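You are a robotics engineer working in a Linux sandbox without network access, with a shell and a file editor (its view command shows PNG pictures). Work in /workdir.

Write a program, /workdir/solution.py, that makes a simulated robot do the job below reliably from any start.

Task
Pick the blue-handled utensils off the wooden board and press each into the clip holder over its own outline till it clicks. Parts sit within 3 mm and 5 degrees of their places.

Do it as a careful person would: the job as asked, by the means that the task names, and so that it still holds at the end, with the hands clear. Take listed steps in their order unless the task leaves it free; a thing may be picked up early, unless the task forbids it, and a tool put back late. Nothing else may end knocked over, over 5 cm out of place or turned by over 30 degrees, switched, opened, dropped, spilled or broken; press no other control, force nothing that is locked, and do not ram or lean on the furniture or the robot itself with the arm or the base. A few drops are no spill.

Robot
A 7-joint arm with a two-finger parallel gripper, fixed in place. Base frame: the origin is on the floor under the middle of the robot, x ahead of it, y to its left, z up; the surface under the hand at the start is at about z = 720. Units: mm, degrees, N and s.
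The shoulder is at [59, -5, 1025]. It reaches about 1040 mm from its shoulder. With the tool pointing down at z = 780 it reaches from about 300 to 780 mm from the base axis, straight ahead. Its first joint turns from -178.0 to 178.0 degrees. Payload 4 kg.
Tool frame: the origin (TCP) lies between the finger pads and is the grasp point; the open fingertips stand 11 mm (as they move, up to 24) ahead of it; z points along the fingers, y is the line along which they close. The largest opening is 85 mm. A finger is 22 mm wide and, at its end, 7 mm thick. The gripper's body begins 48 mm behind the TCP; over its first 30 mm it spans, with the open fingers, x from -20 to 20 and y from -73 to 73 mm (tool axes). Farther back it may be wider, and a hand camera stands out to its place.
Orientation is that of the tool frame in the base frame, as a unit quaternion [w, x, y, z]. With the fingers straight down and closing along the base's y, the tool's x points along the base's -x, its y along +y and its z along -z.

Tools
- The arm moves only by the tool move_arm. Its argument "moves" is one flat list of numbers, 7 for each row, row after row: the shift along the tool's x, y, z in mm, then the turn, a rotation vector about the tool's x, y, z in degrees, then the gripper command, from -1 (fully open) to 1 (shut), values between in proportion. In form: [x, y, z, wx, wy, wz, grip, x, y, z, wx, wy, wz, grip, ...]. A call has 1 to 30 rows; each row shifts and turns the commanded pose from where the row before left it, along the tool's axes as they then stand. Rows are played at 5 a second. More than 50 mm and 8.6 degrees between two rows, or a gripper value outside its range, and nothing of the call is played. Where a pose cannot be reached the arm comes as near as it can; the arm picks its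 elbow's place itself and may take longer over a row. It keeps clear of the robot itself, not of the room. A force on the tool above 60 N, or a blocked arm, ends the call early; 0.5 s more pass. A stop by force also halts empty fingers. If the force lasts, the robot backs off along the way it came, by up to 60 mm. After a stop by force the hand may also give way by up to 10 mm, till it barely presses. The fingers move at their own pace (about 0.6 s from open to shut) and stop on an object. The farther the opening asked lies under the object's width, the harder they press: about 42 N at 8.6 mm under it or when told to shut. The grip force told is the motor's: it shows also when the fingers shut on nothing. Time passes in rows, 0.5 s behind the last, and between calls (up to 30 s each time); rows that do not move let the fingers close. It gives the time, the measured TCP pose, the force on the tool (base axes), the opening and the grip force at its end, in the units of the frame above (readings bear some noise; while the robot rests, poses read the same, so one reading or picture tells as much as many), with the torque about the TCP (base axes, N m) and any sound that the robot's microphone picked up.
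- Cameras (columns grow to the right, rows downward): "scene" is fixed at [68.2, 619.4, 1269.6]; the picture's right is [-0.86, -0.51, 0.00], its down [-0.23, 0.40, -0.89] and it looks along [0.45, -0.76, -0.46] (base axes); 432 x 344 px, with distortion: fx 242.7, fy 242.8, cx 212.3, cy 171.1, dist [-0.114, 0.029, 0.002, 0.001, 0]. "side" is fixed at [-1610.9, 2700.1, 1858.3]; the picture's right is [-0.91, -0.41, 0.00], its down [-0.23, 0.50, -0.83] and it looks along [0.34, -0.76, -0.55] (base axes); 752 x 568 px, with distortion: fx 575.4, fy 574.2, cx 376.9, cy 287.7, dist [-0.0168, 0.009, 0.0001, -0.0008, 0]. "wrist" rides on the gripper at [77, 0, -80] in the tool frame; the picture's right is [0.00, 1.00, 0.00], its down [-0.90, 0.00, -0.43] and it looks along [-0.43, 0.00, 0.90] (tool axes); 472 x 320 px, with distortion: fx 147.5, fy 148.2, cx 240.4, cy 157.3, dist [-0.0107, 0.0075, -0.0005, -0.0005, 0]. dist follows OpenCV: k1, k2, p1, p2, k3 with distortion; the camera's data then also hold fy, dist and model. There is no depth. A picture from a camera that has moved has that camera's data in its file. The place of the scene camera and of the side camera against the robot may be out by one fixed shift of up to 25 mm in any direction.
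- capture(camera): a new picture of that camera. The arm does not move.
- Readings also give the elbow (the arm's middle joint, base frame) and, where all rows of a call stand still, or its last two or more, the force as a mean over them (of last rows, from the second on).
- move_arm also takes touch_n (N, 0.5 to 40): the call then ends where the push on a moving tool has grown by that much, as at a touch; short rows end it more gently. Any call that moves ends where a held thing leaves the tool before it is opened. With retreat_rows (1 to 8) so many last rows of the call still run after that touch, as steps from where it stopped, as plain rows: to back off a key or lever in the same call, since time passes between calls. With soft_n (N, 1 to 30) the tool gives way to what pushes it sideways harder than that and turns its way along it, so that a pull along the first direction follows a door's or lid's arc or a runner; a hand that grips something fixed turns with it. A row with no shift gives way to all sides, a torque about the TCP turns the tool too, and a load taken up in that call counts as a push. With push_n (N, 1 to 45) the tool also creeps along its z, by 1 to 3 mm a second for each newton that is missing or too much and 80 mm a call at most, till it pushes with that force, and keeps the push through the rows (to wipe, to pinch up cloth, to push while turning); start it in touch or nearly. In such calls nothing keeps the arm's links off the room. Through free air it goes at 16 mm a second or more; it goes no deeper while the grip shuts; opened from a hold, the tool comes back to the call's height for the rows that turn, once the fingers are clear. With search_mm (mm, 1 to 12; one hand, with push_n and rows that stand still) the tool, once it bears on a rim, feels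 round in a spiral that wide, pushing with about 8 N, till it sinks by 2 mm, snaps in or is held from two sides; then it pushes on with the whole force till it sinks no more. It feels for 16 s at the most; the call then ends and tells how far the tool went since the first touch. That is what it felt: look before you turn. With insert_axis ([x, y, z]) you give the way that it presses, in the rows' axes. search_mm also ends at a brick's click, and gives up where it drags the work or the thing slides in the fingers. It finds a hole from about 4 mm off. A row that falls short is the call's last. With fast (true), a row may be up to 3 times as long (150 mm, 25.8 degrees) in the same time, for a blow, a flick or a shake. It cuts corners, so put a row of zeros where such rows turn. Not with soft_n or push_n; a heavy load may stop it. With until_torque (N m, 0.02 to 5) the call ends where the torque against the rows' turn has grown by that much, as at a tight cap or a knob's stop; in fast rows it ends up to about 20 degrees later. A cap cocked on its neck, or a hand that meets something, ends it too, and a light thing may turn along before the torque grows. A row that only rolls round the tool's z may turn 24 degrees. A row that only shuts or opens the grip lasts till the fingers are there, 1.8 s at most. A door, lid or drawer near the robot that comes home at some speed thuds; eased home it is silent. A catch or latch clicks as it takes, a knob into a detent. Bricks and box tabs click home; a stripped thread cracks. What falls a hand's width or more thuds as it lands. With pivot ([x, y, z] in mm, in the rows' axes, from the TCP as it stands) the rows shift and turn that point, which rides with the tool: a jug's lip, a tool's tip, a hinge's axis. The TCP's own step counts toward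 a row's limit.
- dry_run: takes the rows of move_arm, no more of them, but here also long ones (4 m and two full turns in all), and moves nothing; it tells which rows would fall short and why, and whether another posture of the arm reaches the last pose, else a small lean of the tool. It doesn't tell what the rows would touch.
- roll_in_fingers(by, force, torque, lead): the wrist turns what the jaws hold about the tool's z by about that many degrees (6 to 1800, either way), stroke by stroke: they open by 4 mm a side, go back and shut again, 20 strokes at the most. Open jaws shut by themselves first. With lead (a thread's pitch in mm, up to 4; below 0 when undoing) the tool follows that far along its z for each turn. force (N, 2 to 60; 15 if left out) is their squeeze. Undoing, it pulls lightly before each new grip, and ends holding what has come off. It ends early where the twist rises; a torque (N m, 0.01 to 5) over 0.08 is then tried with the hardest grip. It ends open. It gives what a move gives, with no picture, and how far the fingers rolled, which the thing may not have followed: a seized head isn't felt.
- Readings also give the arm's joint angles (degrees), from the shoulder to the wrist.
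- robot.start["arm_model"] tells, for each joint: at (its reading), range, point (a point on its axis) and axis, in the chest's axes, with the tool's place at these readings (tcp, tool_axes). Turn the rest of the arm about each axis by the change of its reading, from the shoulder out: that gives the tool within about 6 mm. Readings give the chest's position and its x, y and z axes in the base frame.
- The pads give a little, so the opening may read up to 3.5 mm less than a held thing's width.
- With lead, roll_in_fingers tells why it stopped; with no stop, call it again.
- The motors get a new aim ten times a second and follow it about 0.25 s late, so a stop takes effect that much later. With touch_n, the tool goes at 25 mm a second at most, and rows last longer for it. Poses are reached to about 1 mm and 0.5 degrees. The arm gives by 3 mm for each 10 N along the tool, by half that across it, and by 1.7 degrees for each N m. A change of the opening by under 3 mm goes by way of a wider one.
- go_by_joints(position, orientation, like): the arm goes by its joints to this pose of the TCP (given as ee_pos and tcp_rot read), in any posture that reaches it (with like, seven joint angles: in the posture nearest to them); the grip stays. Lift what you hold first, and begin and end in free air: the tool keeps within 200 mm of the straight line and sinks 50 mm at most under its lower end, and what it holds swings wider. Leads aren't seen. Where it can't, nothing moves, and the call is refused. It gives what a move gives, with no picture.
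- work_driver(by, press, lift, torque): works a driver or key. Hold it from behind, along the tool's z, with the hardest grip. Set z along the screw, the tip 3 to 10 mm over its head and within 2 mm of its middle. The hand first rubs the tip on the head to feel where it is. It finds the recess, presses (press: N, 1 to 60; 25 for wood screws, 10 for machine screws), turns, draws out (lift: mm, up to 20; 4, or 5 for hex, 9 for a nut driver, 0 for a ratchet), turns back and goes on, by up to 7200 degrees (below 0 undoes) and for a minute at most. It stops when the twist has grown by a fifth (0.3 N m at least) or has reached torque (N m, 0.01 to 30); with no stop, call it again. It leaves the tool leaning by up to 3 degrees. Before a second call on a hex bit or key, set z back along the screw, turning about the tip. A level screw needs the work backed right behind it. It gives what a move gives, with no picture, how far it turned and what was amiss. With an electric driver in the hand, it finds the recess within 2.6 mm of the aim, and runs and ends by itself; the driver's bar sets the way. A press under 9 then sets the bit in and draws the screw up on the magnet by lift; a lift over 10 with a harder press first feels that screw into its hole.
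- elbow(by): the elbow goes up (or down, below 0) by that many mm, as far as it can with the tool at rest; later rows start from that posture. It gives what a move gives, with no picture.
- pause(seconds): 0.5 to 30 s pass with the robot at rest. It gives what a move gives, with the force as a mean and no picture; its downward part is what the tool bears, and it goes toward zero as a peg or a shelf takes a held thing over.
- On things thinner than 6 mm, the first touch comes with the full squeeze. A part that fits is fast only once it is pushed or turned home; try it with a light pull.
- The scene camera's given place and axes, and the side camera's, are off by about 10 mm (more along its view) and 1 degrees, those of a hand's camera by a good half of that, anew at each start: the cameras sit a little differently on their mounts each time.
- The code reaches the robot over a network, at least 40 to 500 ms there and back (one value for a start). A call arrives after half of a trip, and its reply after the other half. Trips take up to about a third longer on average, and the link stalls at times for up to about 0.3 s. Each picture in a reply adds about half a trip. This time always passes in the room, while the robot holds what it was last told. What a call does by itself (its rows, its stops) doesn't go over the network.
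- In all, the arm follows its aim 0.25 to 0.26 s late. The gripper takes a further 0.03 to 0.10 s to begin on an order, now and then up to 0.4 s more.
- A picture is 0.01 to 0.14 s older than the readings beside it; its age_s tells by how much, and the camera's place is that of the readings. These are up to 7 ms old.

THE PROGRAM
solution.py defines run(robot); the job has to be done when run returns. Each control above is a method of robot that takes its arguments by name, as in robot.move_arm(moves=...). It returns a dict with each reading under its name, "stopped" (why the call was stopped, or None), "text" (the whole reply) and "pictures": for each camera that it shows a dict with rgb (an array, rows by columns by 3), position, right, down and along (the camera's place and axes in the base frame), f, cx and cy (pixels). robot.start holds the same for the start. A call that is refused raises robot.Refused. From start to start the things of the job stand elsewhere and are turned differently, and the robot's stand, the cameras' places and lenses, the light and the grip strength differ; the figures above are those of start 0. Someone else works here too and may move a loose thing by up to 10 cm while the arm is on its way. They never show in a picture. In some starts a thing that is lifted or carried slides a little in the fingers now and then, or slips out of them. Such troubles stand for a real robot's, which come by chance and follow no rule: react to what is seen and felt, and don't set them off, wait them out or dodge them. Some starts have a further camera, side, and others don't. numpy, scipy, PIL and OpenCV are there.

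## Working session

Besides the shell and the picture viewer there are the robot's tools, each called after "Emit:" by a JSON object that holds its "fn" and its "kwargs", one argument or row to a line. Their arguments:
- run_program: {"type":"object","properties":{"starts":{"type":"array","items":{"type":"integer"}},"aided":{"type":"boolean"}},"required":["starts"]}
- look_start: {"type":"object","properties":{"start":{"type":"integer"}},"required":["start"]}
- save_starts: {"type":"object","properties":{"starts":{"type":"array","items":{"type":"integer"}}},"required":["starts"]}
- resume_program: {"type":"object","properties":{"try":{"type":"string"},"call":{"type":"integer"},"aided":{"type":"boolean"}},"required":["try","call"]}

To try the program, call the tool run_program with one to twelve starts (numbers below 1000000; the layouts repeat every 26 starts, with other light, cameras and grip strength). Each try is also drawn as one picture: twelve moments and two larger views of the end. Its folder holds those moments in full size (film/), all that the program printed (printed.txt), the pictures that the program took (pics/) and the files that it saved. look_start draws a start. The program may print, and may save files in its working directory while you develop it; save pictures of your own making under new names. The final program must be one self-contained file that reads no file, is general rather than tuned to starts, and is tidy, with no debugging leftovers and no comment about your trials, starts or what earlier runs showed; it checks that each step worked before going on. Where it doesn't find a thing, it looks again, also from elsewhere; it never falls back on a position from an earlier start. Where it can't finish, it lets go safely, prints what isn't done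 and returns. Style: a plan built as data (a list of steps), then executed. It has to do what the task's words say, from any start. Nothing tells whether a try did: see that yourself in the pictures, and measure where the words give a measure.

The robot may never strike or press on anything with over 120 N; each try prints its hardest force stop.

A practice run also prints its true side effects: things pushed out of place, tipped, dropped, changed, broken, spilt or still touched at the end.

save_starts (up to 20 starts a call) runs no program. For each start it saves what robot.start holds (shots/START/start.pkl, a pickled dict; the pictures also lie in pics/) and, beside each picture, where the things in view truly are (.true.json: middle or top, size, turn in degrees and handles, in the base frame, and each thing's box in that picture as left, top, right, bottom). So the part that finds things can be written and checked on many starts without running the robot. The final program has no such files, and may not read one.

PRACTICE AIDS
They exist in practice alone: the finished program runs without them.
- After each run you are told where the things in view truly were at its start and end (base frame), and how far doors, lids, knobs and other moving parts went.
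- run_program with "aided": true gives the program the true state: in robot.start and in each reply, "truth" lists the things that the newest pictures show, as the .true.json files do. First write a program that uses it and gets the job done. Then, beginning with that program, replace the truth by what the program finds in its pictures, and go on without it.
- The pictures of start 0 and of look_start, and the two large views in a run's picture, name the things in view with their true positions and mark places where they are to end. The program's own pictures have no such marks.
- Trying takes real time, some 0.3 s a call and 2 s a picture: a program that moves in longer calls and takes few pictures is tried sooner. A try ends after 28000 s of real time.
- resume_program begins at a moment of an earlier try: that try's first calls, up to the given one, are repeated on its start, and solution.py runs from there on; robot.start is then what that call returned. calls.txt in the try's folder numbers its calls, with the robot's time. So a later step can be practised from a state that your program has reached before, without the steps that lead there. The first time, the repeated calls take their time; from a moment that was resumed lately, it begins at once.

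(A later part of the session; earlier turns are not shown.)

```bash
cd /workdir; ls; ls runs | tail -20; wc -l src/*; cat src/a_head.py src/b_const.py src/c_geom.py src/d_arm.py
```

```text
dev
pics
runs
shots
solution.py
src
start0
tmp
009_start9
010_start1
010_start5
011_start1
012_start10
012_start2
012_start4
012_start5
013_start26
013_start29
013_start30
013_start32
013_start33
013_start34
013_start35
013_start37
013_start38
013_start39
013_start40
013_start41
   16 src/a_head.py
   66 src/b_const.py
   76 src/c_geom.py
  147 src/d_arm.py
  112 src/e_view.py
  147 src/f_holder.py
   92 src/g_utensil.py
  126 src/h_site.py
  297 src/i_job.py
 1079 total
"""Pick up the blue-handled utensils and click each into the clip over its own outline.

Lengths are in mm, angles in degrees, forces in N. A pose is a 4 x 4 matrix.
Utensil frame: origin in the middle of the handle, x toward the head, z up.
Holder frame: origin in the middle of the plate's top face, x toward the outlines' heads, z up.
"""
from dataclasses import dataclass, field
from itertools import product
from typing import Callable

import cv2
import numpy as np
from scipy.ndimage import gaussian_filter, map_coordinates
from scipy.optimize import least_squares, linear_sum_assignment
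from scipy.spatial.transform import Rotation


# ---------------------------------------------------------------- sizes of the things

FULL_OPENING = 85.0
HANDLE = np.array([52.0, 11.0, 8.5])        # half length, width and height
HANDLE_ROUNDING = 5.0
BLUE_FRINGE = 0.45                          # px by which blue ends short of a handle's outline
PLATE = np.array([130.0, 155.0])            # half sizes of the holder's plate
PLATE_THICKNESS = 7.0
BOARD_THICKNESS = 12.0
PLATE_HEIGHT = 740.0                        # first guess: counter, board and plate
SLOTS = [(-60.0, 60.5 * index, 24.5) for index in range(-2, 3)]     # seated handles, holder frame
FINGERTIP = 23.5                            # how far the nearly shut fingers reach beyond the TCP
TRAVEL_HEIGHT = 100.0                       # of the TCP over the plate
HOVER = 45.0                                # the last straight stretch to a handle
APPROACH = 24.0                             # and to a clip


def box(xs, half_width, half_height):
    return np.array(list(product(xs, (-half_width, half_width), (-half_height, half_height))), float)


def spindle(profile):
    """Points of a round body along x, from pairs of x and radius."""
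    angles = np.radians(np.arange(0, 360, 22.5))
    return np.array([(x, r * np.cos(a), r * np.sin(a)) for x, r in profile for a in angles])


def ball():
    tilts = np.radians(np.arange(-90, 91, 22.5))
    return spindle(zip(np.sin(tilts), np.cos(tilts)))


HEADS = {
    "meat mallet": box((128, 156), 22, 14),
    "lemon reamer": spindle([(71, 4), (75, 17), (84, 20.5), (100, 19), (115, 13.5), (126, 7), (132, 1)]),
    "whisk": spindle([(62, 4), (100, 11), (125, 17), (148, 20), (164, 16.5), (173, 9), (176, 2)]),
    "basting brush": box((100, 157), 19, 4),
    "portion scoop": 24 * ball()[ball()[:, 2] < 1e-6] + (124, 0, 3),
}
NECKS = {kind: box((HANDLE[0], head[:, 0].min()), 3.5, 2) for kind, head in HEADS.items()}
HANDLE_POINTS = np.unique(np.round(np.vstack([      # the lower rim of the ends shines grey, so it is cut back
    signs * (HANDLE - (1.8 * (signs[2] < 0), 0, 0) - HANDLE_ROUNDING * (1 - np.abs(ball())))
    for signs in product((-1, 1), repeat=3)]), 3), axis=0)
CLIP = [box((-57, -36), 16, 14.5) - (0, 0, 10), box((-36, 36), 4.5, 8) - (0, 0, 16.5),
        box((36, 57), 16, 14.5) - (0, 0, 10)]       # two pockets and a rail, in the seated utensil's frame


def bodies(kind):
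    return HANDLE_POINTS, NECKS[kind], HEADS[kind]



def hand_parts(opening):
    """The hand's convex parts, as points on their rims in the tool frame; pads and links come first."""
    gap, tip = opening / 2, np.interp(opening, (30, 60, 85), (24, 20, 11))
    knuckle = np.interp(opening, (34, 85), (66, 73))
    pad = [(gap, tip), (gap + 7, tip), (gap + 13, tip - 38), (gap, tip - 38)]
    link = [(gap, tip - 38), (gap + 13, tip - 38), (gap + 32, tip - 49), (knuckle, -70), (knuckle, -90), (5, -80)]
    profiles = [(xs, np.array(profile) * (side, 1)) for side in (-1, 1)
                for xs, profile in (((-11, 0, 11), pad), ((-20, 0, 20), link))]
    profiles.append(((-20, 0, 20), np.array(list(product((-40, 40), (-48, -90))))))
    profiles.append(((-65, -30, 0, 50, 100), np.array(list(product((-47, 47), (-75, -280))))))
    return [np.array([(x, y, z) for x in xs for y, z in np.r_[profile, rim(profile, profile, 5.0)[0]]])
            for xs, profile in profiles]


# ---------------------------------------------------------------- geometry

def shift(x=0.0, y=0.0, z=0.0):
    pose = np.eye(4)
    pose[:3, 3] = x, y, z
    return pose


def turn(x=0.0, y=0.0, z=0.0):
    """The pose that turns by this rotation vector."""
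    pose = np.eye(4)
    pose[:3, :3] = Rotation.from_rotvec([x, y, z], degrees=True).as_matrix()
    return pose


def nudge(six):
    return shift(*six[:3]) @ turn(*six[3:])


def inverse(pose):
    return np.linalg.inv(pose)


def place(pose, points):
    return np.asarray(points, float) @ pose[:3, :3].T + pose[:3, 3]


def difference(start, end):
    """Shift and rotation vector from one pose to another, along the first one's axes."""
    step = inverse(start) @ end
    return np.r_[step[:3, 3], Rotation.from_matrix(step[:3, :3]).as_rotvec(degrees=True)]


def moved_to(pose, point):
    pose = pose.copy()
    pose[:3, 3] = point
    return pose


def raised(pose, height):
    """The same pose, lifted to this height if it is lower."""
    return shift(z=max(0.0, height - pose[2, 3])) @ pose


def bearing(vector):
    return np.degrees(np.arctan2(vector[1], vector[0]))


def heading(pose):
    return bearing(pose[:3, 0])


def levelled(pose):
    return shift(*pose[:3, 3]) @ turn(z=heading(pose))


def wrap(angle):
    return (angle + 180) % 360 - 180


def unit(vectors):
    return vectors / (np.linalg.norm(vectors, axis=-1, keepdims=True) + 1e-9)


def grid(xs, ys, z=0.0):
    x, y = np.meshgrid(xs, ys, indexing="ij")
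    return np.stack([x, y, np.full(x.shape, float(z))], -1)


FINGERS_DOWN = turn(x=180)


class Trouble(Exception):
    """A step did not work."""


# ---------------------------------------------------------------- the arm

class Chain:
    """The arm's kinematics, from the model that the robot gives."""

    def __init__(self, start):
        model = start["arm_model"]
        chest, axes = np.array(start["chest position"]), np.array(start["chest axes"])
        self.zero = np.array(model["at"])
        self.limits = np.array(model["range"])
        self.points = np.array(model["point"]) @ axes + chest
        self.axes = unit(np.array(model["axis"]) @ axes)
        self.tool = shift(*(np.array(model["tcp"]) @ axes + chest))
        self.tool[:3, :3] = Rotation.from_matrix((np.array(model["tool_axes"]) @ axes).T).as_matrix()

    def forward(self, joints):
        """The tool's pose and its Jacobian."""
        turns = Rotation.from_rotvec(self.axes * (joints - self.zero)[:, None], degrees=True).as_matrix()
        pose, points, axes = np.eye(4), [], []
        for point, axis, rotation in zip(self.points, self.axes, turns):
            points.append(place(pose, point))
            axes.append(pose[:3, :3] @ axis)
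            link = shift(*(point - rotation @ point))
            link[:3, :3] = rotation
            pose = pose @ link
        pose = pose @ self.tool
        return pose, np.vstack([np.cross(axes, pose[:3, 3] - points).T, 300 * np.transpose(axes)])

    def posture(self, pose):
        """Joint angles that reach the pose with the elbow upright and slightly bent, or None."""
        azimuth = bearing(pose[:3, 3])
        joints = np.array([azimuth, 45, 0, 80, 0, 55, wrap(heading(pose) - azimuth)])
        free = [0, 1, 3, 4, 5, 6]
        for _ in range(30):
            now, jacobian = self.forward(joints)
            error = np.r_[pose[:3, 3] - now[:3, 3],
                          300 * Rotation.from_matrix(pose[:3, :3] @ now[:3, :3].T).as_rotvec()]
            if np.linalg.norm(error) < 0.5:
                inside = (joints > self.limits[:, 0] + 6) & (joints < self.limits[:, 1] - 6)
                return joints if inside[[0, 1, 3, 5]].all() and joints[3] > 25 else None
            jacobian = jacobian[:, free]
            step = np.linalg.solve(jacobian.T @ jacobian + 100 * np.eye(6), jacobian.T @ error)
            joints[free] += np.degrees(step * min(1, 0.5 / np.abs(step).max()))
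        return None


class Arm:
    """Moves the tool to poses in the base frame and keeps track of the commanded pose."""

    def __init__(self, robot):
        self.robot = robot
        self.chain = Chain(robot.start)
        self.reply = robot.start
        self.aim = self.pose
        self.opening = FULL_OPENING
        self.heard = ""

    @property
    def pose(self):
        w, x, y, z = self.reply["tcp_rot"]
        pose = shift(*self.reply["ee_pos"])
        pose[:3, :3] = Rotation.from_quat([x, y, z, w]).as_matrix()
        return pose

    @property
    def joints(self):
        return np.array(self.reply["joint angles"])

    @property
    def width(self):
        return self.reply["gripper_width"]

    @property
    def force(self):
        return np.array(self.reply.get("mean force", self.reply["contact_force"]))

    def reaches(self, pose):
        return self.chain.posture(pose) is not None

    def within_reach(self, pose):
        """The pose, drawn in toward the robot as far as need be."""
        while not self.reaches(pose) and np.linalg.norm(pose[:2, 3]) > 450:
            pose = shift(*-10 * unit(pose[:2, 3])) @ pose
        return pose

    def note(self, reply):
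        self.reply = reply
        self.heard += " " + str(reply.get("heard", ""))
        return not reply["stopped"] and "out of reach" not in reply["text"]

    def play(self, rows, **options):
        """Play rows of six numbers; False where they were cut short."""
        grip = 1 - 2 * self.opening / FULL_OPENING
        for first in range(0, len(rows), 30):
            moves = [float(value) for row in rows[first:first + 30] for value in (*row, grip)]
            if not self.note(self.robot.move_arm(moves=moves, **options)):
                self.aim = self.pose
                return False
        return True

    def try_move(self, *poses, step=45.0, rest=1, **options):
        """Go through the poses in straight lines; False where the arm stopped on the way."""
        rows = []
        for pose in poses:
            change = difference(self.aim, pose)
            count = int(max(np.linalg.norm(change[:3]) / step, np.linalg.norm(change[3:]) / 8)) + 1
            start = self.aim
            for index in range(1, count + 1):
                following = start @ nudge(change * index / count)
                rows.append(difference(self.aim, following))
                self.aim = following
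        return self.play(rows + [np.zeros(6)] * rest, **options)

    def move(self, *poses, **options):
        if not self.try_move(*poses, **options):
            raise Trouble(f"the arm stopped on its way ({self.reply['stopped'] or 'out of reach'})")

    def settle_at(self, pose):
        """Go to a pose in free air and take out what the arm stays off it."""
        self.move(pose, rest=2)
        for _ in range(2):
            if np.linalg.norm(difference(self.pose, pose)[:3]) > 0.7:
                self.aim = self.pose
                self.move(pose, rest=2)

    def grip(self, opening):
        self.opening = opening
        self.play([np.zeros(6)])

    def swing_to(self, pose):
        """Go by the joints, into the posture with the elbow upright."""
        joints = self.chain.posture(pose)
        if joints is None:
            raise Trouble("a pose is out of reach")
        x, y, z, w = Rotation.from_matrix(pose[:3, :3]).as_quat().tolist()
        self.note(self.robot.go_by_joints(position=pose[:3, 3].tolist(), orientation=[w, x, y, z],
                                          like=joints.tolist()))
        self.aim = self.pose

    def turn_needed(self, pose):
        """The turn about the vertical to this pose, the way round that the last joint allows."""
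        wound = self.joints[6] + wrap(heading(self.aim) - bearing(self.aim[:3, 3]) - self.joints[6])
        shortest = wrap(heading(pose) - heading(self.aim))
        arrival = wound + shortest - wrap(bearing(pose[:3, 3]) - bearing(self.aim[:3, 3]))
        return shortest - 360 * np.sign(arrival) if abs(arrival) > 192 else shortest
```

```bash
cd /workdir; cat src/h_site.py src/i_job.py
```

```text
# ---------------------------------------------------------------- what is known of the workplace

@dataclass
class Site:
    holder: np.ndarray = None
    slots: dict = field(default_factory=dict)       # kind: pose of the seated utensil, holder frame
    board: np.ndarray = None
    board_half: np.ndarray = None
    walls: list = field(default_factory=list)
    clutter: np.ndarray = None                      # points of the board that other things cover
    loose: dict = field(default_factory=dict)       # kind: pose where it was last seen
    seated: set = field(default_factory=set)

    @property
    def travel_height(self):
        return self.holder[2, 3] + TRAVEL_HEIGHT

    def seat(self, kind):
        return self.holder @ self.slots[kind]

    def unseated(self):
        return [kind for kind in self.slots if kind not in self.seated]

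    def loose_blue(self, view):
        """How surely each pixel shows a loose handle, and neither a seated one nor a printed outline."""
        printed = [place(self.holder, place(slot, body) * (1, 1, 0))
                   for kind, slot in self.slots.items() for body in bodies(kind)]
        clips = [place(self.seat(kind), part) for kind in self.slots for part in CLIP]
        seated = [place(self.seat(kind), HANDLE_POINTS) for kind in self.seated]
        doubtful = view.cover(printed, 2) > view.cover(clips, 0)
        return is_blue(view.rgb) * (1 - 0.6 * doubtful) * (1 - view.cover(seated, 2))

    def obstacles(self, without=None):
        """Boxes, each as a pose and half sizes, round all that the hand must keep off; counter and board first."""
        x, y = self.board_half
        boxes = [bounds(self.board, box((-2000, 2000), 2000, 100) - (0, 0, 100 + BOARD_THICKNESS)),
                 bounds(self.board, box((-x, x), y, 50) - (0, 0, 50)),
                 bounds(self.holder, box((-PLATE[0], PLATE[0]), PLATE[1], 50) - (0, 0, 50))]
        boxes += [bounds(wall, box((0, 2000), 2000, 2000)) for wall in self.walls]
        boxes += [bounds(self.seat(kind), part) for kind in self.slots for part in CLIP]
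        poses = {**self.loose, **{kind: self.seat(kind) for kind in self.seated}}
        return boxes + [bounds(pose, body) for kind, pose in poses.items() if kind != without
                        for body in bodies(kind)]


def bounds(pose, points):
    return pose @ shift(*(points.min(0) + points.max(0)) / 2), np.ptp(points, axis=0) / 2


def clear_of(points, boxes, margin):
    return not any((np.abs((points - pose[:3, 3]) @ pose[:3, :3]) < half + margin).all(1).any() for pose, half in boxes)


def hand_points(opening):
    return np.vstack(hand_parts(opening))


def leans(most):
    """Pairs of roll and pitch, the smallest lean first."""
    angles = np.arange(-most, most + 1, 4)
    return sorted((pair for pair in product(angles, repeat=2) if np.hypot(*pair) <= most),
                  key=lambda pair: np.hypot(1.3 * pair[0], pair[1]))


def plan_close_look(site, arm, utensil):
    """Two poses side by side over a utensil, with the camera on the side of its head."""
    hand, boxes = hand_points(FULL_OPENING), site.obstacles()
    for (roll, pitch), height in product(leans(44), (125, 155)):
        poses = [levelled(utensil) @ turn(roll, pitch) @ shift(25, side, height) @ FINGERS_DOWN for side in (-45, 45)]
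        if all(clear_of(place(pose, hand), boxes, 20) and arm.reaches(raised(pose, site.travel_height))
               for pose in poses):
            return sorted(poses, key=lambda pose: np.linalg.norm(pose[:3, 3] - arm.aim[:3, 3]))
    raise Trouble("there is no place to look at it from")


def plan_grasp(site, arm, kind):
    """Pose and opening for gripping the handle: as upright, deep and central as the room allows."""
    utensil = site.loose[kind]
    boxes = site.obstacles(without=kind) + [bounds(utensil, HEADS[kind])]
    hands = {opening: hand_points(opening) for opening in (36, 29)}

    def cost(option):
        (roll, pitch), along, depth, opening, facing = option
        return np.hypot(1.3 * roll, pitch) + abs(along) / 4 + 3 * (7 - depth) + (36 - opening) + facing / 4

    options = product(leans(36), (0, 16, -16, 34, -34), (7, 5, 3, 1, -1), hands, (0, 180))
    too_far = set()
    for (roll, pitch), along, depth, opening, facing in sorted(options, key=cost):
        pose = (levelled(utensil @ shift(along)) @ turn(roll, pitch, 0) @ turn(z=facing)
                @ shift(z=FINGERTIP - depth) @ FINGERS_DOWN)
        if (roll, pitch, along) in too_far or not clear_of(place(pose, hands[opening]), boxes, 0.8):
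            continue
        above = pose @ shift(z=-HOVER)
        if not (arm.reaches(pose) and arm.reaches(raised(above, site.travel_height))):
            too_far.add((roll, pitch, along))
        elif clear_of(place(above, hands[opening]), boxes, 0.8):
            return pose @ shift(z=min(7 - depth, 2.5)), opening
    raise Trouble("there is no room for the fingers at its handle")


def free_places(site, kind, near):
    """Poses on the board where a utensil has room, first those nearby that face like the clips."""
    others = site.obstacles(without=kind)[2:]
    footprint = grid(np.arange(-70, 200, 10), (-45, -15, 15, 45)).reshape(-1, 3)
    xs, ys = (np.arange(-half, half, 20) for half in site.board_half)
    options = [site.board @ shift(x, y) @ turn(z=angle) for angle in range(0, 360, 45) for x, y in product(xs, ys)]
    options.sort(key=lambda pose: np.linalg.norm(pose[:2, 3] - near[:2, 3])
                 + 2 * abs(wrap(heading(pose) - heading(site.holder))))
    for pose in options:
        points = place(pose, footprint)
        if ((np.abs(place(inverse(site.board), points)[:, :2]) < site.board_half).all()
                and clear_of(points + (0, 0, 5), others, 5) and clear_of(site.clutter, [bounds(pose, footprint)], 1)):
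            yield pose @ shift(z=HANDLE[2] + 5) @ turn(y=-3)


def plan_set_down(site, arm, kind, held):
    """A pose of the hand that lays the held utensil where an upright grasp can take it up again, or None."""
    others = site.obstacles(without=kind)[2:]
    for pose in free_places(site, kind, arm.aim):
        hands = pose @ inverse(held), levelled(pose) @ shift(z=FINGERTIP - 7) @ FINGERS_DOWN
        if all(clear_of(place(hand, hand_points(36)), others, 3) and arm.reaches(raised(hand, site.travel_height))
               for hand in hands):
            return hands[0]
    return None


# ---------------------------------------------------------------- the job

HOLDER_VIEWS = [shift(-40, -20, 130) @ turn(z=60) @ turn(y=15), shift(-30, 40, 120) @ turn(x=-28),
                shift(-30, -40, 120) @ turn(x=25), shift(-40, 20, 130) @ turn(z=-60) @ turn(y=15), shift(0, 0, 115)]


def squared(held):
    """How the pads turn a handle: into the middle between them, with its sides flat on them."""
    along, across = unit(held[:3, 0] * (1, 0, 1)), np.array([0, np.sign(held[1, 1]), 0])
    pose = shift(*held[:3, 3] * (1, 0, 1))
    pose[:3, :3] = np.transpose([along, across, np.cross(along, across)])
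    return pose


class Job:
    def __init__(self, robot):
        self.robot = robot
        self.arm = Arm(robot)
        self.site = Site()
        self.mount = np.eye(4)      # correction of the wrist camera's given place
        self.surveyed = False
        self.upset = False          # a step has failed, and the hand may not be free
        self.kind = None            # what is in the hand,
        self.held = None            # its pose in the tool frame
        self.origin = None          # and where it lay

    # ---- looking and moving

    def look(self):
        screens = [place(self.arm.pose, part) for part in hand_parts(self.arm.width)[:5]]
        return View(self.robot.capture(camera="wrist")["pictures"]["wrist"], self.mount, screens)

    def look_from(self, pose):
        self.arm.move(pose, rest=2)
        return self.look()

    def look_round(self, poses):
        """Pictures from these poses, with the fingers open and out of the way."""
        self.travel(poses[0])
        self.arm.grip(FULL_OPENING)
        return [self.look()] + [self.look_from(pose) for pose in poses[1:]]

    def inland(self, pose):
        """A pose near this one where the hand can turn with a utensil in it."""
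        room = self.site.board_half - (0, 170)
        point = np.clip(place(inverse(self.site.board), pose[:3, 3])[:2], -room, (-30, room[1]))
        return moved_to(pose, [*place(self.site.board, [*point, 0])[:2], pose[2, 3]])

    def travel(self, goal):
        """Go up, over and down to a pose; large turns are made away from the board's ends."""
        arm = self.arm
        first, last = (raised(pose, self.site.travel_height) for pose in (arm.aim, goal))
        angle, way = arm.turn_needed(goal), []
        if abs(angle) > 25:
            start, end = self.inland(first), self.inland(last)
            lean = difference(start, turn(z=-angle) @ end)[3:]
            for part in np.linspace(0, 1, int(abs(angle) / 60) + 2):
                way.append(arm.within_reach(moved_to(turn(z=angle * part) @ start @ turn(*lean * part),
                                                     start[:3, 3] + part * (end[:3, 3] - start[:3, 3]))))
        arm.move(first, *way, last, goal, rest=2)

    # ---- getting to know the workplace

    def sight_holder(self):
        """Rough pose of the holder, from where the hand is, from the scene camera or from a look round."""
        def views():
            yield self.look()
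            yield View(self.robot.capture(camera="scene")["pictures"]["scene"])
            for azimuth in (0, -40, 40):
                self.arm.swing_to(turn(z=azimuth) @ shift(450, 0, PLATE_HEIGHT + 280) @ FINGERS_DOWN)
                yield self.look()

        for view in views():
            holder, score = spot_holder(view, (0, 0), 1000)
            if score > 0.45:
                return holder
        raise Trouble("the holder is not in sight")

    def find_holder(self):
        site, arm = self.site, self.arm
        holder = self.sight_holder()
        arm.swing_to(arm.within_reach(holder @ shift(10, 0, 280) @ FINGERS_DOWN))
        views = [self.look_from(arm.aim)]
        holder, score = spot_holder(views[0], holder[:2, 3], 400)
        if score < 0.45:
            raise Trouble("the holder is not where it seemed to be")
        views += [self.look_from(arm.within_reach(holder @ pose @ FINGERS_DOWN)) for pose in HOLDER_VIEWS]
        site.holder, self.mount = fit_holder(views, holder, self.mount)
        site.slots = read_outlines(views[-1:], site.holder)
        site.board, site.board_half = find_board(views, site.holder)

    def survey(self):
        """Look over the board and note where each utensil that isn't seated lies."""
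        site, arm = self.site, self.arm
        ys = np.linspace(-1, 1, 4) * (site.board_half[1] - 110)
        poses = [arm.within_reach(site.board @ shift(x, y, 180) @ turn(y=pitch) @ FINGERS_DOWN)
                 for x, pitch, row in ((-150, 0, ys[::-1]), (0, -20, ys)) for y in row]
        views = self.look_round(poses)
        site.board, site.board_half = find_board(views, site.holder)
        site.walls = find_walls(views, site.board, site.board_half)
        handles = find_handles(views, site.board, site.board_half + 190, site.loose_blue)
        kinds = site.unseated()
        readings = [[read_head(views, handle, kind) for handle in handles] for kind in kinds]
        evidence = np.array([[reading[0] for reading in row] for row in readings]).reshape(len(kinds), len(handles))
        site.loose = {kinds[row]: readings[row][column][1] for row, column in zip(*linear_sum_assignment(-evidence))}
        site.clutter = find_clutter(views, site.board, site.board_half, site.loose.values())
        self.surveyed = True

    def inspect(self, kind):
        """Look closely where the utensil was last seen; True if it lies there as it was thought to."""
        site = self.site
        expected = site.loose[kind]
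        views = self.look_round(plan_close_look(site, self.arm, expected))
        area = moved_to(site.board, [*expected[:2, 3], site.board[2, 3]])
        handles = find_handles(views, area, (180, 180), site.loose_blue)
        for handle in sorted(handles, key=lambda pose: np.linalg.norm(pose[:3, 3] - expected[:3, 3])):
            readings = {other: read_head(views, handle, other) for other in site.unseated()}
            seen = max(readings, key=lambda other: readings[other][0])
            evidence, pose = readings[seen]
            there = np.linalg.norm(pose[:2, 3] - expected[:2, 3]) < 25
            if seen == kind and evidence > 0.3:
                site.loose[kind] = pose
                return there and abs(wrap(heading(pose) - heading(expected))) < 25
            if there and evidence > 0.6 and seen in site.loose:
                site.loose[seen], site.loose[kind] = pose, site.loose[seen]
                return False
        raise Trouble("it is not where it was last seen")

    # ---- handling one utensil

    def grips_handle(self):
        return 14 < self.arm.width < 28

    def check_hold(self):
        """Measure how the utensil lies in the fingers."""
        if not self.grips_handle():
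            raise Trouble("the handle is not between the fingers")
        tool = self.arm.pose
        pose, share = fit_handle([self.look()], tool @ self.held, (15, 1, 3, 0.1, 8, 1), (20, 10, 5, 3, 2))
        if share < 0.4:
            raise Trouble("the handle does not show between the fingers")
        self.held = inverse(tool) @ pose
        if abs(self.held[2, 1]) < 0.15:
            self.held = squared(self.held)

    def pick(self, kind):
        site, arm = self.site, self.arm
        if kind not in site.loose:
            raise Trouble("it is not in sight")
        if not any(self.inspect(kind) for _ in range(4)):
            raise Trouble("it could not be made out")
        grasp, arm.opening = plan_grasp(site, arm, kind)
        self.travel(grasp @ shift(z=-HOVER))
        arm.settle_at(grasp @ shift(z=-HOVER))
        now, share = fit_handle([self.look()], site.loose[kind], (10, 10, 0.7, 0.1, 0.7, 10))
        if share < 0.5 or np.abs(difference(site.loose[kind], now)).max() > 5:
            raise Trouble("it has been moved")
        if not arm.try_move(grasp, touch_n=4, step=4, rest=2) and difference(arm.pose, grasp)[2] > 6:
            raise Trouble("the fingers met something beside the handle")
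        arm.grip(0)
        if not self.grips_handle():
            arm.grip(36)
            raise Trouble("the fingers did not shut on the handle")
        self.kind, self.origin = kind, site.loose.pop(kind)
        self.held = inverse(arm.pose) @ self.origin
        arm.move(shift(z=25) @ arm.aim, step=15, rest=2)
        self.check_hold()

    def can_seat(self):
        """Whether the handle lies so in the fingers that the hand can take it into its clip."""
        home = self.site.seat(self.kind) @ inverse(self.held)
        return (abs(self.held[2, 1]) < 0.1 and clear_of(place(home, hand_points(36)), self.site.obstacles(), 2)
                and self.arm.reaches(raised(home, self.site.travel_height)))

    def let_go(self):
        self.arm.grip(36)
        self.kind = self.held = None
        self.arm.move(self.arm.aim @ shift(z=-HOVER), step=15, rest=2)

    def set_down(self):
        """Lay the held utensil on a free part of the board, or else back where it lay."""
        arm = self.arm
        hand = plan_set_down(self.site, arm, self.kind, self.held)
        self.travel(shift(z=20) @ (self.origin @ inverse(self.held) if hand is None else hand))
        arm.try_move(shift(z=-35) @ arm.aim, touch_n=3, step=3)
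        arm.move(shift(z=2) @ arm.aim)
        self.site.loose[self.kind] = levelled(arm.pose @ self.held)
        self.let_go()

    def clicked(self):
        return self.arm.heard.rfind("snap") > self.arm.heard.rfind("pop")

    def press(self, home):
        """Press down in small steps, giving way sideways, till the clip clicks or bears too much."""
        arm = self.arm
        arm.heard = ""
        if not arm.try_move(shift(z=7) @ home, touch_n=5, step=4, rest=3):
            return
        for _ in range(10):
            if self.clicked() or arm.force[2] > 20:
                return
            sideways = np.clip(arm.force[:2] / 5, -1, 1) * (np.abs(arm.force[:2]) > 1.5)
            arm.move(shift(*sideways, -2) @ arm.aim, rest=2)

    def press_in(self):
        """Line the handle up with its clip and press it in."""
        arm, seat = self.arm, self.site.seat(self.kind)
        for _ in range(4):
            self.travel(shift(z=APPROACH) @ seat @ inverse(self.held))
            self.check_hold()
            if not self.can_seat():
                raise Trouble("the handle has slid too far in the fingers")
            home = seat @ inverse(self.held)
            arm.settle_at(shift(z=APPROACH) @ home)
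            self.press(home)
            if self.clicked():
                return
        raise Trouble("it did not click")

    def sits_in_clip(self, views, kind):
        top = grid(np.arange(-46, 47, 2), (-5, 0, 5), HANDLE[2])
        blue = plan_view(views, self.site.seat(kind), top, lambda view: is_blue(view.rgb))
        self.cover = np.nanmean(blue)
        return np.nanmean(blue) > 0.75

    def stow(self, kind):
        """Pick up one utensil and click it into its clip."""
        if kind in self.site.seated:
            return
        if not self.surveyed:
            self.survey()
        self.pick(kind)
        if not self.can_seat():
            self.set_down()
            self.pick(kind)
        self.press_in()
        self.let_go()
        if not (self.clicked() and self.sits_in_clip([self.look()], kind)):
            raise Trouble("it does not sit in its clip")
        self.site.seated.add(kind)

    # ---- ending

    def check_clips(self):
        """Look at all the clips once more."""
        site, arm = self.site, self.arm
        views = self.look_round([arm.within_reach(site.holder @ shift(-50, y, 150) @ FINGERS_DOWN) for y in (-60, 60)])
        site.seated = {kind for kind in site.seated if self.sits_in_clip(views, kind)}
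        self.surveyed = False

    def recover(self):
        """Lay down what is in the hand and lift the hand clear."""
        if self.kind and self.grips_handle():
            self.set_down()
        elif self.arm.opening < FULL_OPENING:
            self.let_go()
        self.upset = self.surveyed = False


# ---------------------------------------------------------------- the plan

@dataclass
class Step:
    name: str
    action: Callable
    arguments: tuple = ()
    tries: int = 3
    needed: bool = False        # nothing more can be done without it


ORDER = ["whisk", "basting brush", "portion scoop", "lemon reamer", "meat mallet"]      # inner clips first
ROUND = [*(Step(f"seat the {kind}", Job.stow, (kind,), tries=4) for kind in ORDER),
         Step("check the clips", Job.check_clips)]
PLAN = [Step("find the holder", Job.find_holder, needed=True), *ROUND, *ROUND]


def carry_out(job, step):
    for _ in range(step.tries):
        try:
            if job.upset:
                job.recover()
            step.action(job, *step.arguments)
            return True
        except (Trouble, job.robot.Refused) as trouble:
            print(f"{step.name}: {trouble}")
            job.upset = True
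    return False


def run(robot):
    job = Job(robot)
    for step in PLAN:
        if not carry_out(job, step) and step.needed:
            break
    missing = [kind for kind in ORDER if kind not in job.site.seated]
    print("Not seated: " + ", ".join(missing) if missing else "All five utensils sit in their clips.")
```

```bash
cd /workdir; cat src/e_view.py src/g_utensil.py
```

```text
# ---------------------------------------------------------------- pictures

def sample(image, pixels, order=1):
    if image.ndim == 3:
        return np.stack([sample(image[..., channel], pixels, order) for channel in range(3)], -1)
    return map_coordinates(image, [pixels[..., 1], pixels[..., 0]], order=order, mode="nearest")


class View:
    """One picture with its camera; mount corrects the camera's given place, screens hide parts of it."""

    def __init__(self, picture, mount=None, screens=()):
        self.given = shift(*picture["position"])
        axes = np.transpose([picture["right"], picture["down"], picture["along"]])
        self.given[:3, :3] = Rotation.from_matrix(axes).as_matrix()
        self.mount = np.eye(4) if mount is None else mount
        self.focal = np.array([picture["f"], picture.get("fy", picture["f"])])
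        self.centre = np.array([picture["cx"], picture["cy"]])
        self.dist = np.array(picture.get("dist", np.zeros(5)), float)
        self.rgb = gaussian_filter(np.asarray(picture["rgb"], np.float32), (0.6, 0.6, 0))
        brightest = self.rgb.max(-1)
        greys = self.rgb[(np.ptp(self.rgb, axis=-1) < 0.2 * brightest) & (brightest > 50) & (brightest < 245)]
        if len(greys):
            self.rgb /= np.median(greys / greys.mean(1, keepdims=True), axis=0)
        self.tones = np.log(self.rgb + 8)
        self.size = np.array(self.rgb.shape[1::-1])
        self.hidden = self.cover(screens, 3)

    @property
    def pose(self):
        return self.given @ self.mount

    def project(self, points, mount=None):
        pose = self.pose if mount is None else self.given @ mount
        local = (points - pose[:3, 3]) @ pose[:3, :3]
        x, y = np.moveaxis(np.clip(local[..., :2] / np.maximum(local[..., 2:], 1), -2.2, 2.2), -1, 0)
        k1, k2, p1, p2, k3 = self.dist
        r2 = x * x + y * y
        radial = 1 + r2 * (k1 + r2 * (k2 + r2 * k3))
        return self.centre + self.focal * np.stack([x * radial + 2 * p1 * x * y + p2 * (r2 + 2 * x * x),
                                                    y * radial + 2 * p2 * x * y + p1 * (r2 + 2 * y * y)], -1)

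    def on_level(self, pixels, height):
        """Where the pixels' rays meet a level plane."""
        rays = cv2.undistortPoints(((pixels - self.centre) / self.focal)[:, None], np.eye(3), self.dist)[:, 0]
        rays = np.c_[rays, np.ones(len(rays))] @ self.pose[:3, :3].T
        return self.pose[:3, 3] + rays * (height - self.pose[2, 3]) / np.minimum(rays[:, 2:], -0.05)

    def cover(self, bodies, margin):
        """Mask of the pixels that these convex bodies cover, with a margin."""
        mask = np.zeros(self.rgb.shape[:2], np.uint8)
        for points in bodies:
            cv2.fillConvexPoly(mask, cv2.convexHull(np.int32(np.round(self.project(points)))), 1)
        return cv2.dilate(mask, np.ones((2 * margin + 1,) * 2, np.uint8))

    def look_up(self, image, pixels):
        columns, rows = np.moveaxis(np.int32(np.round(np.clip(pixels, 0, self.size - 1))), -1, 0)
        return image[rows, columns]

    def shows(self, pixels):
        return ((pixels > 2) & (pixels < self.size - 3)).all(-1) & (self.look_up(self.hidden, pixels) == 0)

    def edges(self, image, pixels, normals, reach):
        """The image's steepest fall along each normal: its place, its steepness and both sides' colours."""
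        offsets = np.arange(-reach - 0.5, reach + 0.6, 0.5)
        profile = sample(image, pixels[:, None] + offsets[:, None] * normals[:, None], order=3)
        fall = -np.gradient(profile, 0.5, axis=1)
        rows, best = np.arange(len(pixels)), fall[:, 1:-1].argmax(1) + 1
        before, peak, after = fall[rows, best - 1], fall[rows, best], fall[rows, best + 1]
        fine = np.clip(0.25 * (after - before) / np.maximum(2 * peak - before - after, 1e-6), -0.5, 0.5)
        found = pixels + (offsets[best] + fine)[:, None] * normals
        peak = np.where(self.shows(found) & (peak >= before) & (peak >= after), peak, 0)
        return found, peak, sample(self.rgb, found - 2.5 * normals), sample(self.rgb, found + 2.5 * normals)


def is_blue(rgb):
    return rgb[..., 2] - rgb[..., :2].max(-1) > 0.27 * rgb[..., 2] + 5


def is_wood(rgb):
    red, green, blue = np.moveaxis(rgb, -1, 0)
    return (blue < 0.8 * red - 4) & (green > 0.62 * red) & (green < 0.94 * red)


def rim(points, flat, spacing):
    """Evenly spaced points round the convex hull of the points' flat images, with the flat outward normals."""
    hull = cv2.convexHull(flat.astype(np.float32), returnPoints=False)[:, 0]
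    hull = np.r_[hull, hull[0]]
    sides = np.diff(flat[hull], axis=0)
    run = np.r_[0, np.cumsum(np.linalg.norm(sides, axis=1))]
    stations = np.arange(spacing / 2, run[-1], spacing)
    normals = unit(sides[np.searchsorted(run, stations) - 1]) @ [[0, -1], [1, 0]]
    return np.transpose([np.interp(stations, run, values) for values in points[hull].T]), normals


def silhouette(view, pose, points, spacing=2.0):
    """Points of a convex body on its outline in a view, with their pixels and outward normals there."""
    points, normals = rim(points, view.project(place(pose, points)), spacing)
    return points, view.project(place(pose, points)), normals


def plan_view(views, frame, points, image_of):
    """Mean over the views of an image that is made from each, at the points; NaN where none shows them."""
    total, seen = np.zeros(points.shape[:-1]), np.zeros(points.shape[:-1])
    for view in views:
        pixels = view.project(place(frame, points))
        shown = view.shows(pixels)
        total += shown * sample(np.float32(image_of(view)), pixels)
        seen += shown
    return np.where(seen > 0, total / np.maximum(seen, 1), np.nan)


# ---------------------------------------------------------------- finding the utensils

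def spot_handles(views, area, half, handle_colour):
    """Rough poses of the handles in an area: bars of the handles' colour and size."""
    cell, size = 3.0, 45
    xs, ys = (np.arange(-reach, reach, cell) for reach in half)
    offsets = (np.arange(size) - size // 2) * cell
    angles, heights = np.arange(0, 180, 6), (1, 14, 27, 42)
    kernels = []
    for angle in angles:
        x, y, _ = np.moveaxis(np.abs(place(turn(z=-angle), grid(offsets, offsets))), -1, 0)
        inside = (x < HANDLE[0] - 2) & (y < HANDLE[1] - 2)
        around = (x < HANDLE[0] + 14) & (y < HANDLE[1] + 14) & ((x > HANDLE[0] + 4) | (y > HANDLE[1] + 4))
        kernels.append(np.float32(inside / inside.sum() - around / around.sum()))
    scores = []
    for height in heights:
        blue = np.float32(np.nan_to_num(plan_view(views, area, grid(xs, ys, height), handle_colour), nan=0.35))
        scores.append([cv2.filter2D(blue, -1, kernel, borderType=cv2.BORDER_CONSTANT) for kernel in kernels])
    scores = np.array(scores)
    best, poses = scores.max((0, 1)), []
    while best.max() > 0.5:
        row, column = np.unravel_index(best.argmax(), best.shape)
        level, angle = np.unravel_index(scores[:, :, row, column].argmax(), scores.shape[:2])
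        pose = shift(xs[row], ys[column], heights[level] - 4) @ turn(z=angles[angle])
        best[(np.abs(place(inverse(pose), grid(xs, ys))[..., :2]) < HANDLE[:2] * (1.6, 1.7)).all(-1)] = 0
        poses.append(area @ pose)
    return poses


def fit_handle(views, pose, slack, reaches=(8, 5, 3, 2)):
    """Fit a handle's pose to its blue outline; slack tells how far each of the six values may be off.

    Gives the pose and the share of the visible outline that the pictures bear out.
    A seventh value allows for blur, by which the blue ends a little short of the outline.
    """
    values, slack = np.zeros(7), np.r_[slack, 0.2]
    for reach in reaches:
        edges, visible = [], 0
        for view in views:
            points, pixels, normals = silhouette(view, pose @ nudge(values[:6]), HANDLE_POINTS)
            found, steepness, inside, outside = view.edges(view.tones @ (-0.5, -0.5, 1), pixels, normals, reach)
            good = (steepness > 0.05) & is_blue(inside) & ~is_blue(outside)
            edges.append((view, points[good], found[good], normals[good]))
            visible += view.shows(pixels).sum()

        def misses(values):
            fitted = pose @ nudge(values[:6])
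            return np.concatenate([((view.project(place(fitted, points)) - found) * normals).sum(1)
                                   for view, points, found, normals in edges]) - BLUE_FRINGE - values[6]

        def costs(values):
            errors = misses(values) / 0.3
            return np.r_[0.4 * errors / (1 + errors ** 2) ** 0.25, values / slack]

        values = least_squares(costs, values, x_scale=slack).x
    return pose @ nudge(values[:6]), (np.abs(misses(values)) < 0.8).sum() / max(visible, 40)


def find_handles(views, area, half, handle_colour):
    """Poses of the loose handles; which end bears the head is left open."""
    handles = []
    for rough in spot_handles(views, area, half, handle_colour):
        pose, share = fit_handle(views, rough, (20, 20, 10, 0.3, 6, 10))
        if share > 0.35 and all(np.linalg.norm(pose[:3, 3] - other[:3, 3]) > 15 for other in handles):
            handles.append(pose)
    return handles


def outline_evidence(views, pose, body):
    """How well the pictures show this body's outline, with a plain ground beyond it."""
    total, count = 0.0, 5.0
    for view in views:
        _, pixels, normals = silhouette(view, pose, body)
        shown = view.shows(pixels)
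        tones = sample(view.tones, pixels[shown, None] + np.arange(-2, 8)[:, None] * normals[shown, None])
        tones -= 0.7 * tones.mean(-1, keepdims=True)
        contrast = np.minimum(np.linalg.norm(tones[:, 2:] - tones[:, :-2], axis=-1) / 0.15, 1)
        weight = (view.focal[0] / np.linalg.norm(place(pose, body[0]) - view.pose[:3, 3])) ** 2
        total += weight * (contrast[:, :2].max(1) - 0.5 * contrast[:, 5:].mean(1)).sum()
        count += weight * shown.sum()
    return total / count


def read_head(views, handle, kind):
    """The evidence for this kind of head on a handle, and the utensil's pose that goes with it."""
    readings = []
    for pose in (handle, handle @ turn(z=180)):
        tries = [pose @ turn(y=pitch, z=yaw) for pitch, yaw in product((-3, 0, 3), (-1.5, 0, 1.5))]
        readings.append((max(outline_evidence(views, one, HEADS[kind])
                             + 0.3 * outline_evidence(views, one, NECKS[kind]) for one in tries), pose))
    return max(readings, key=lambda reading: reading[0])
```

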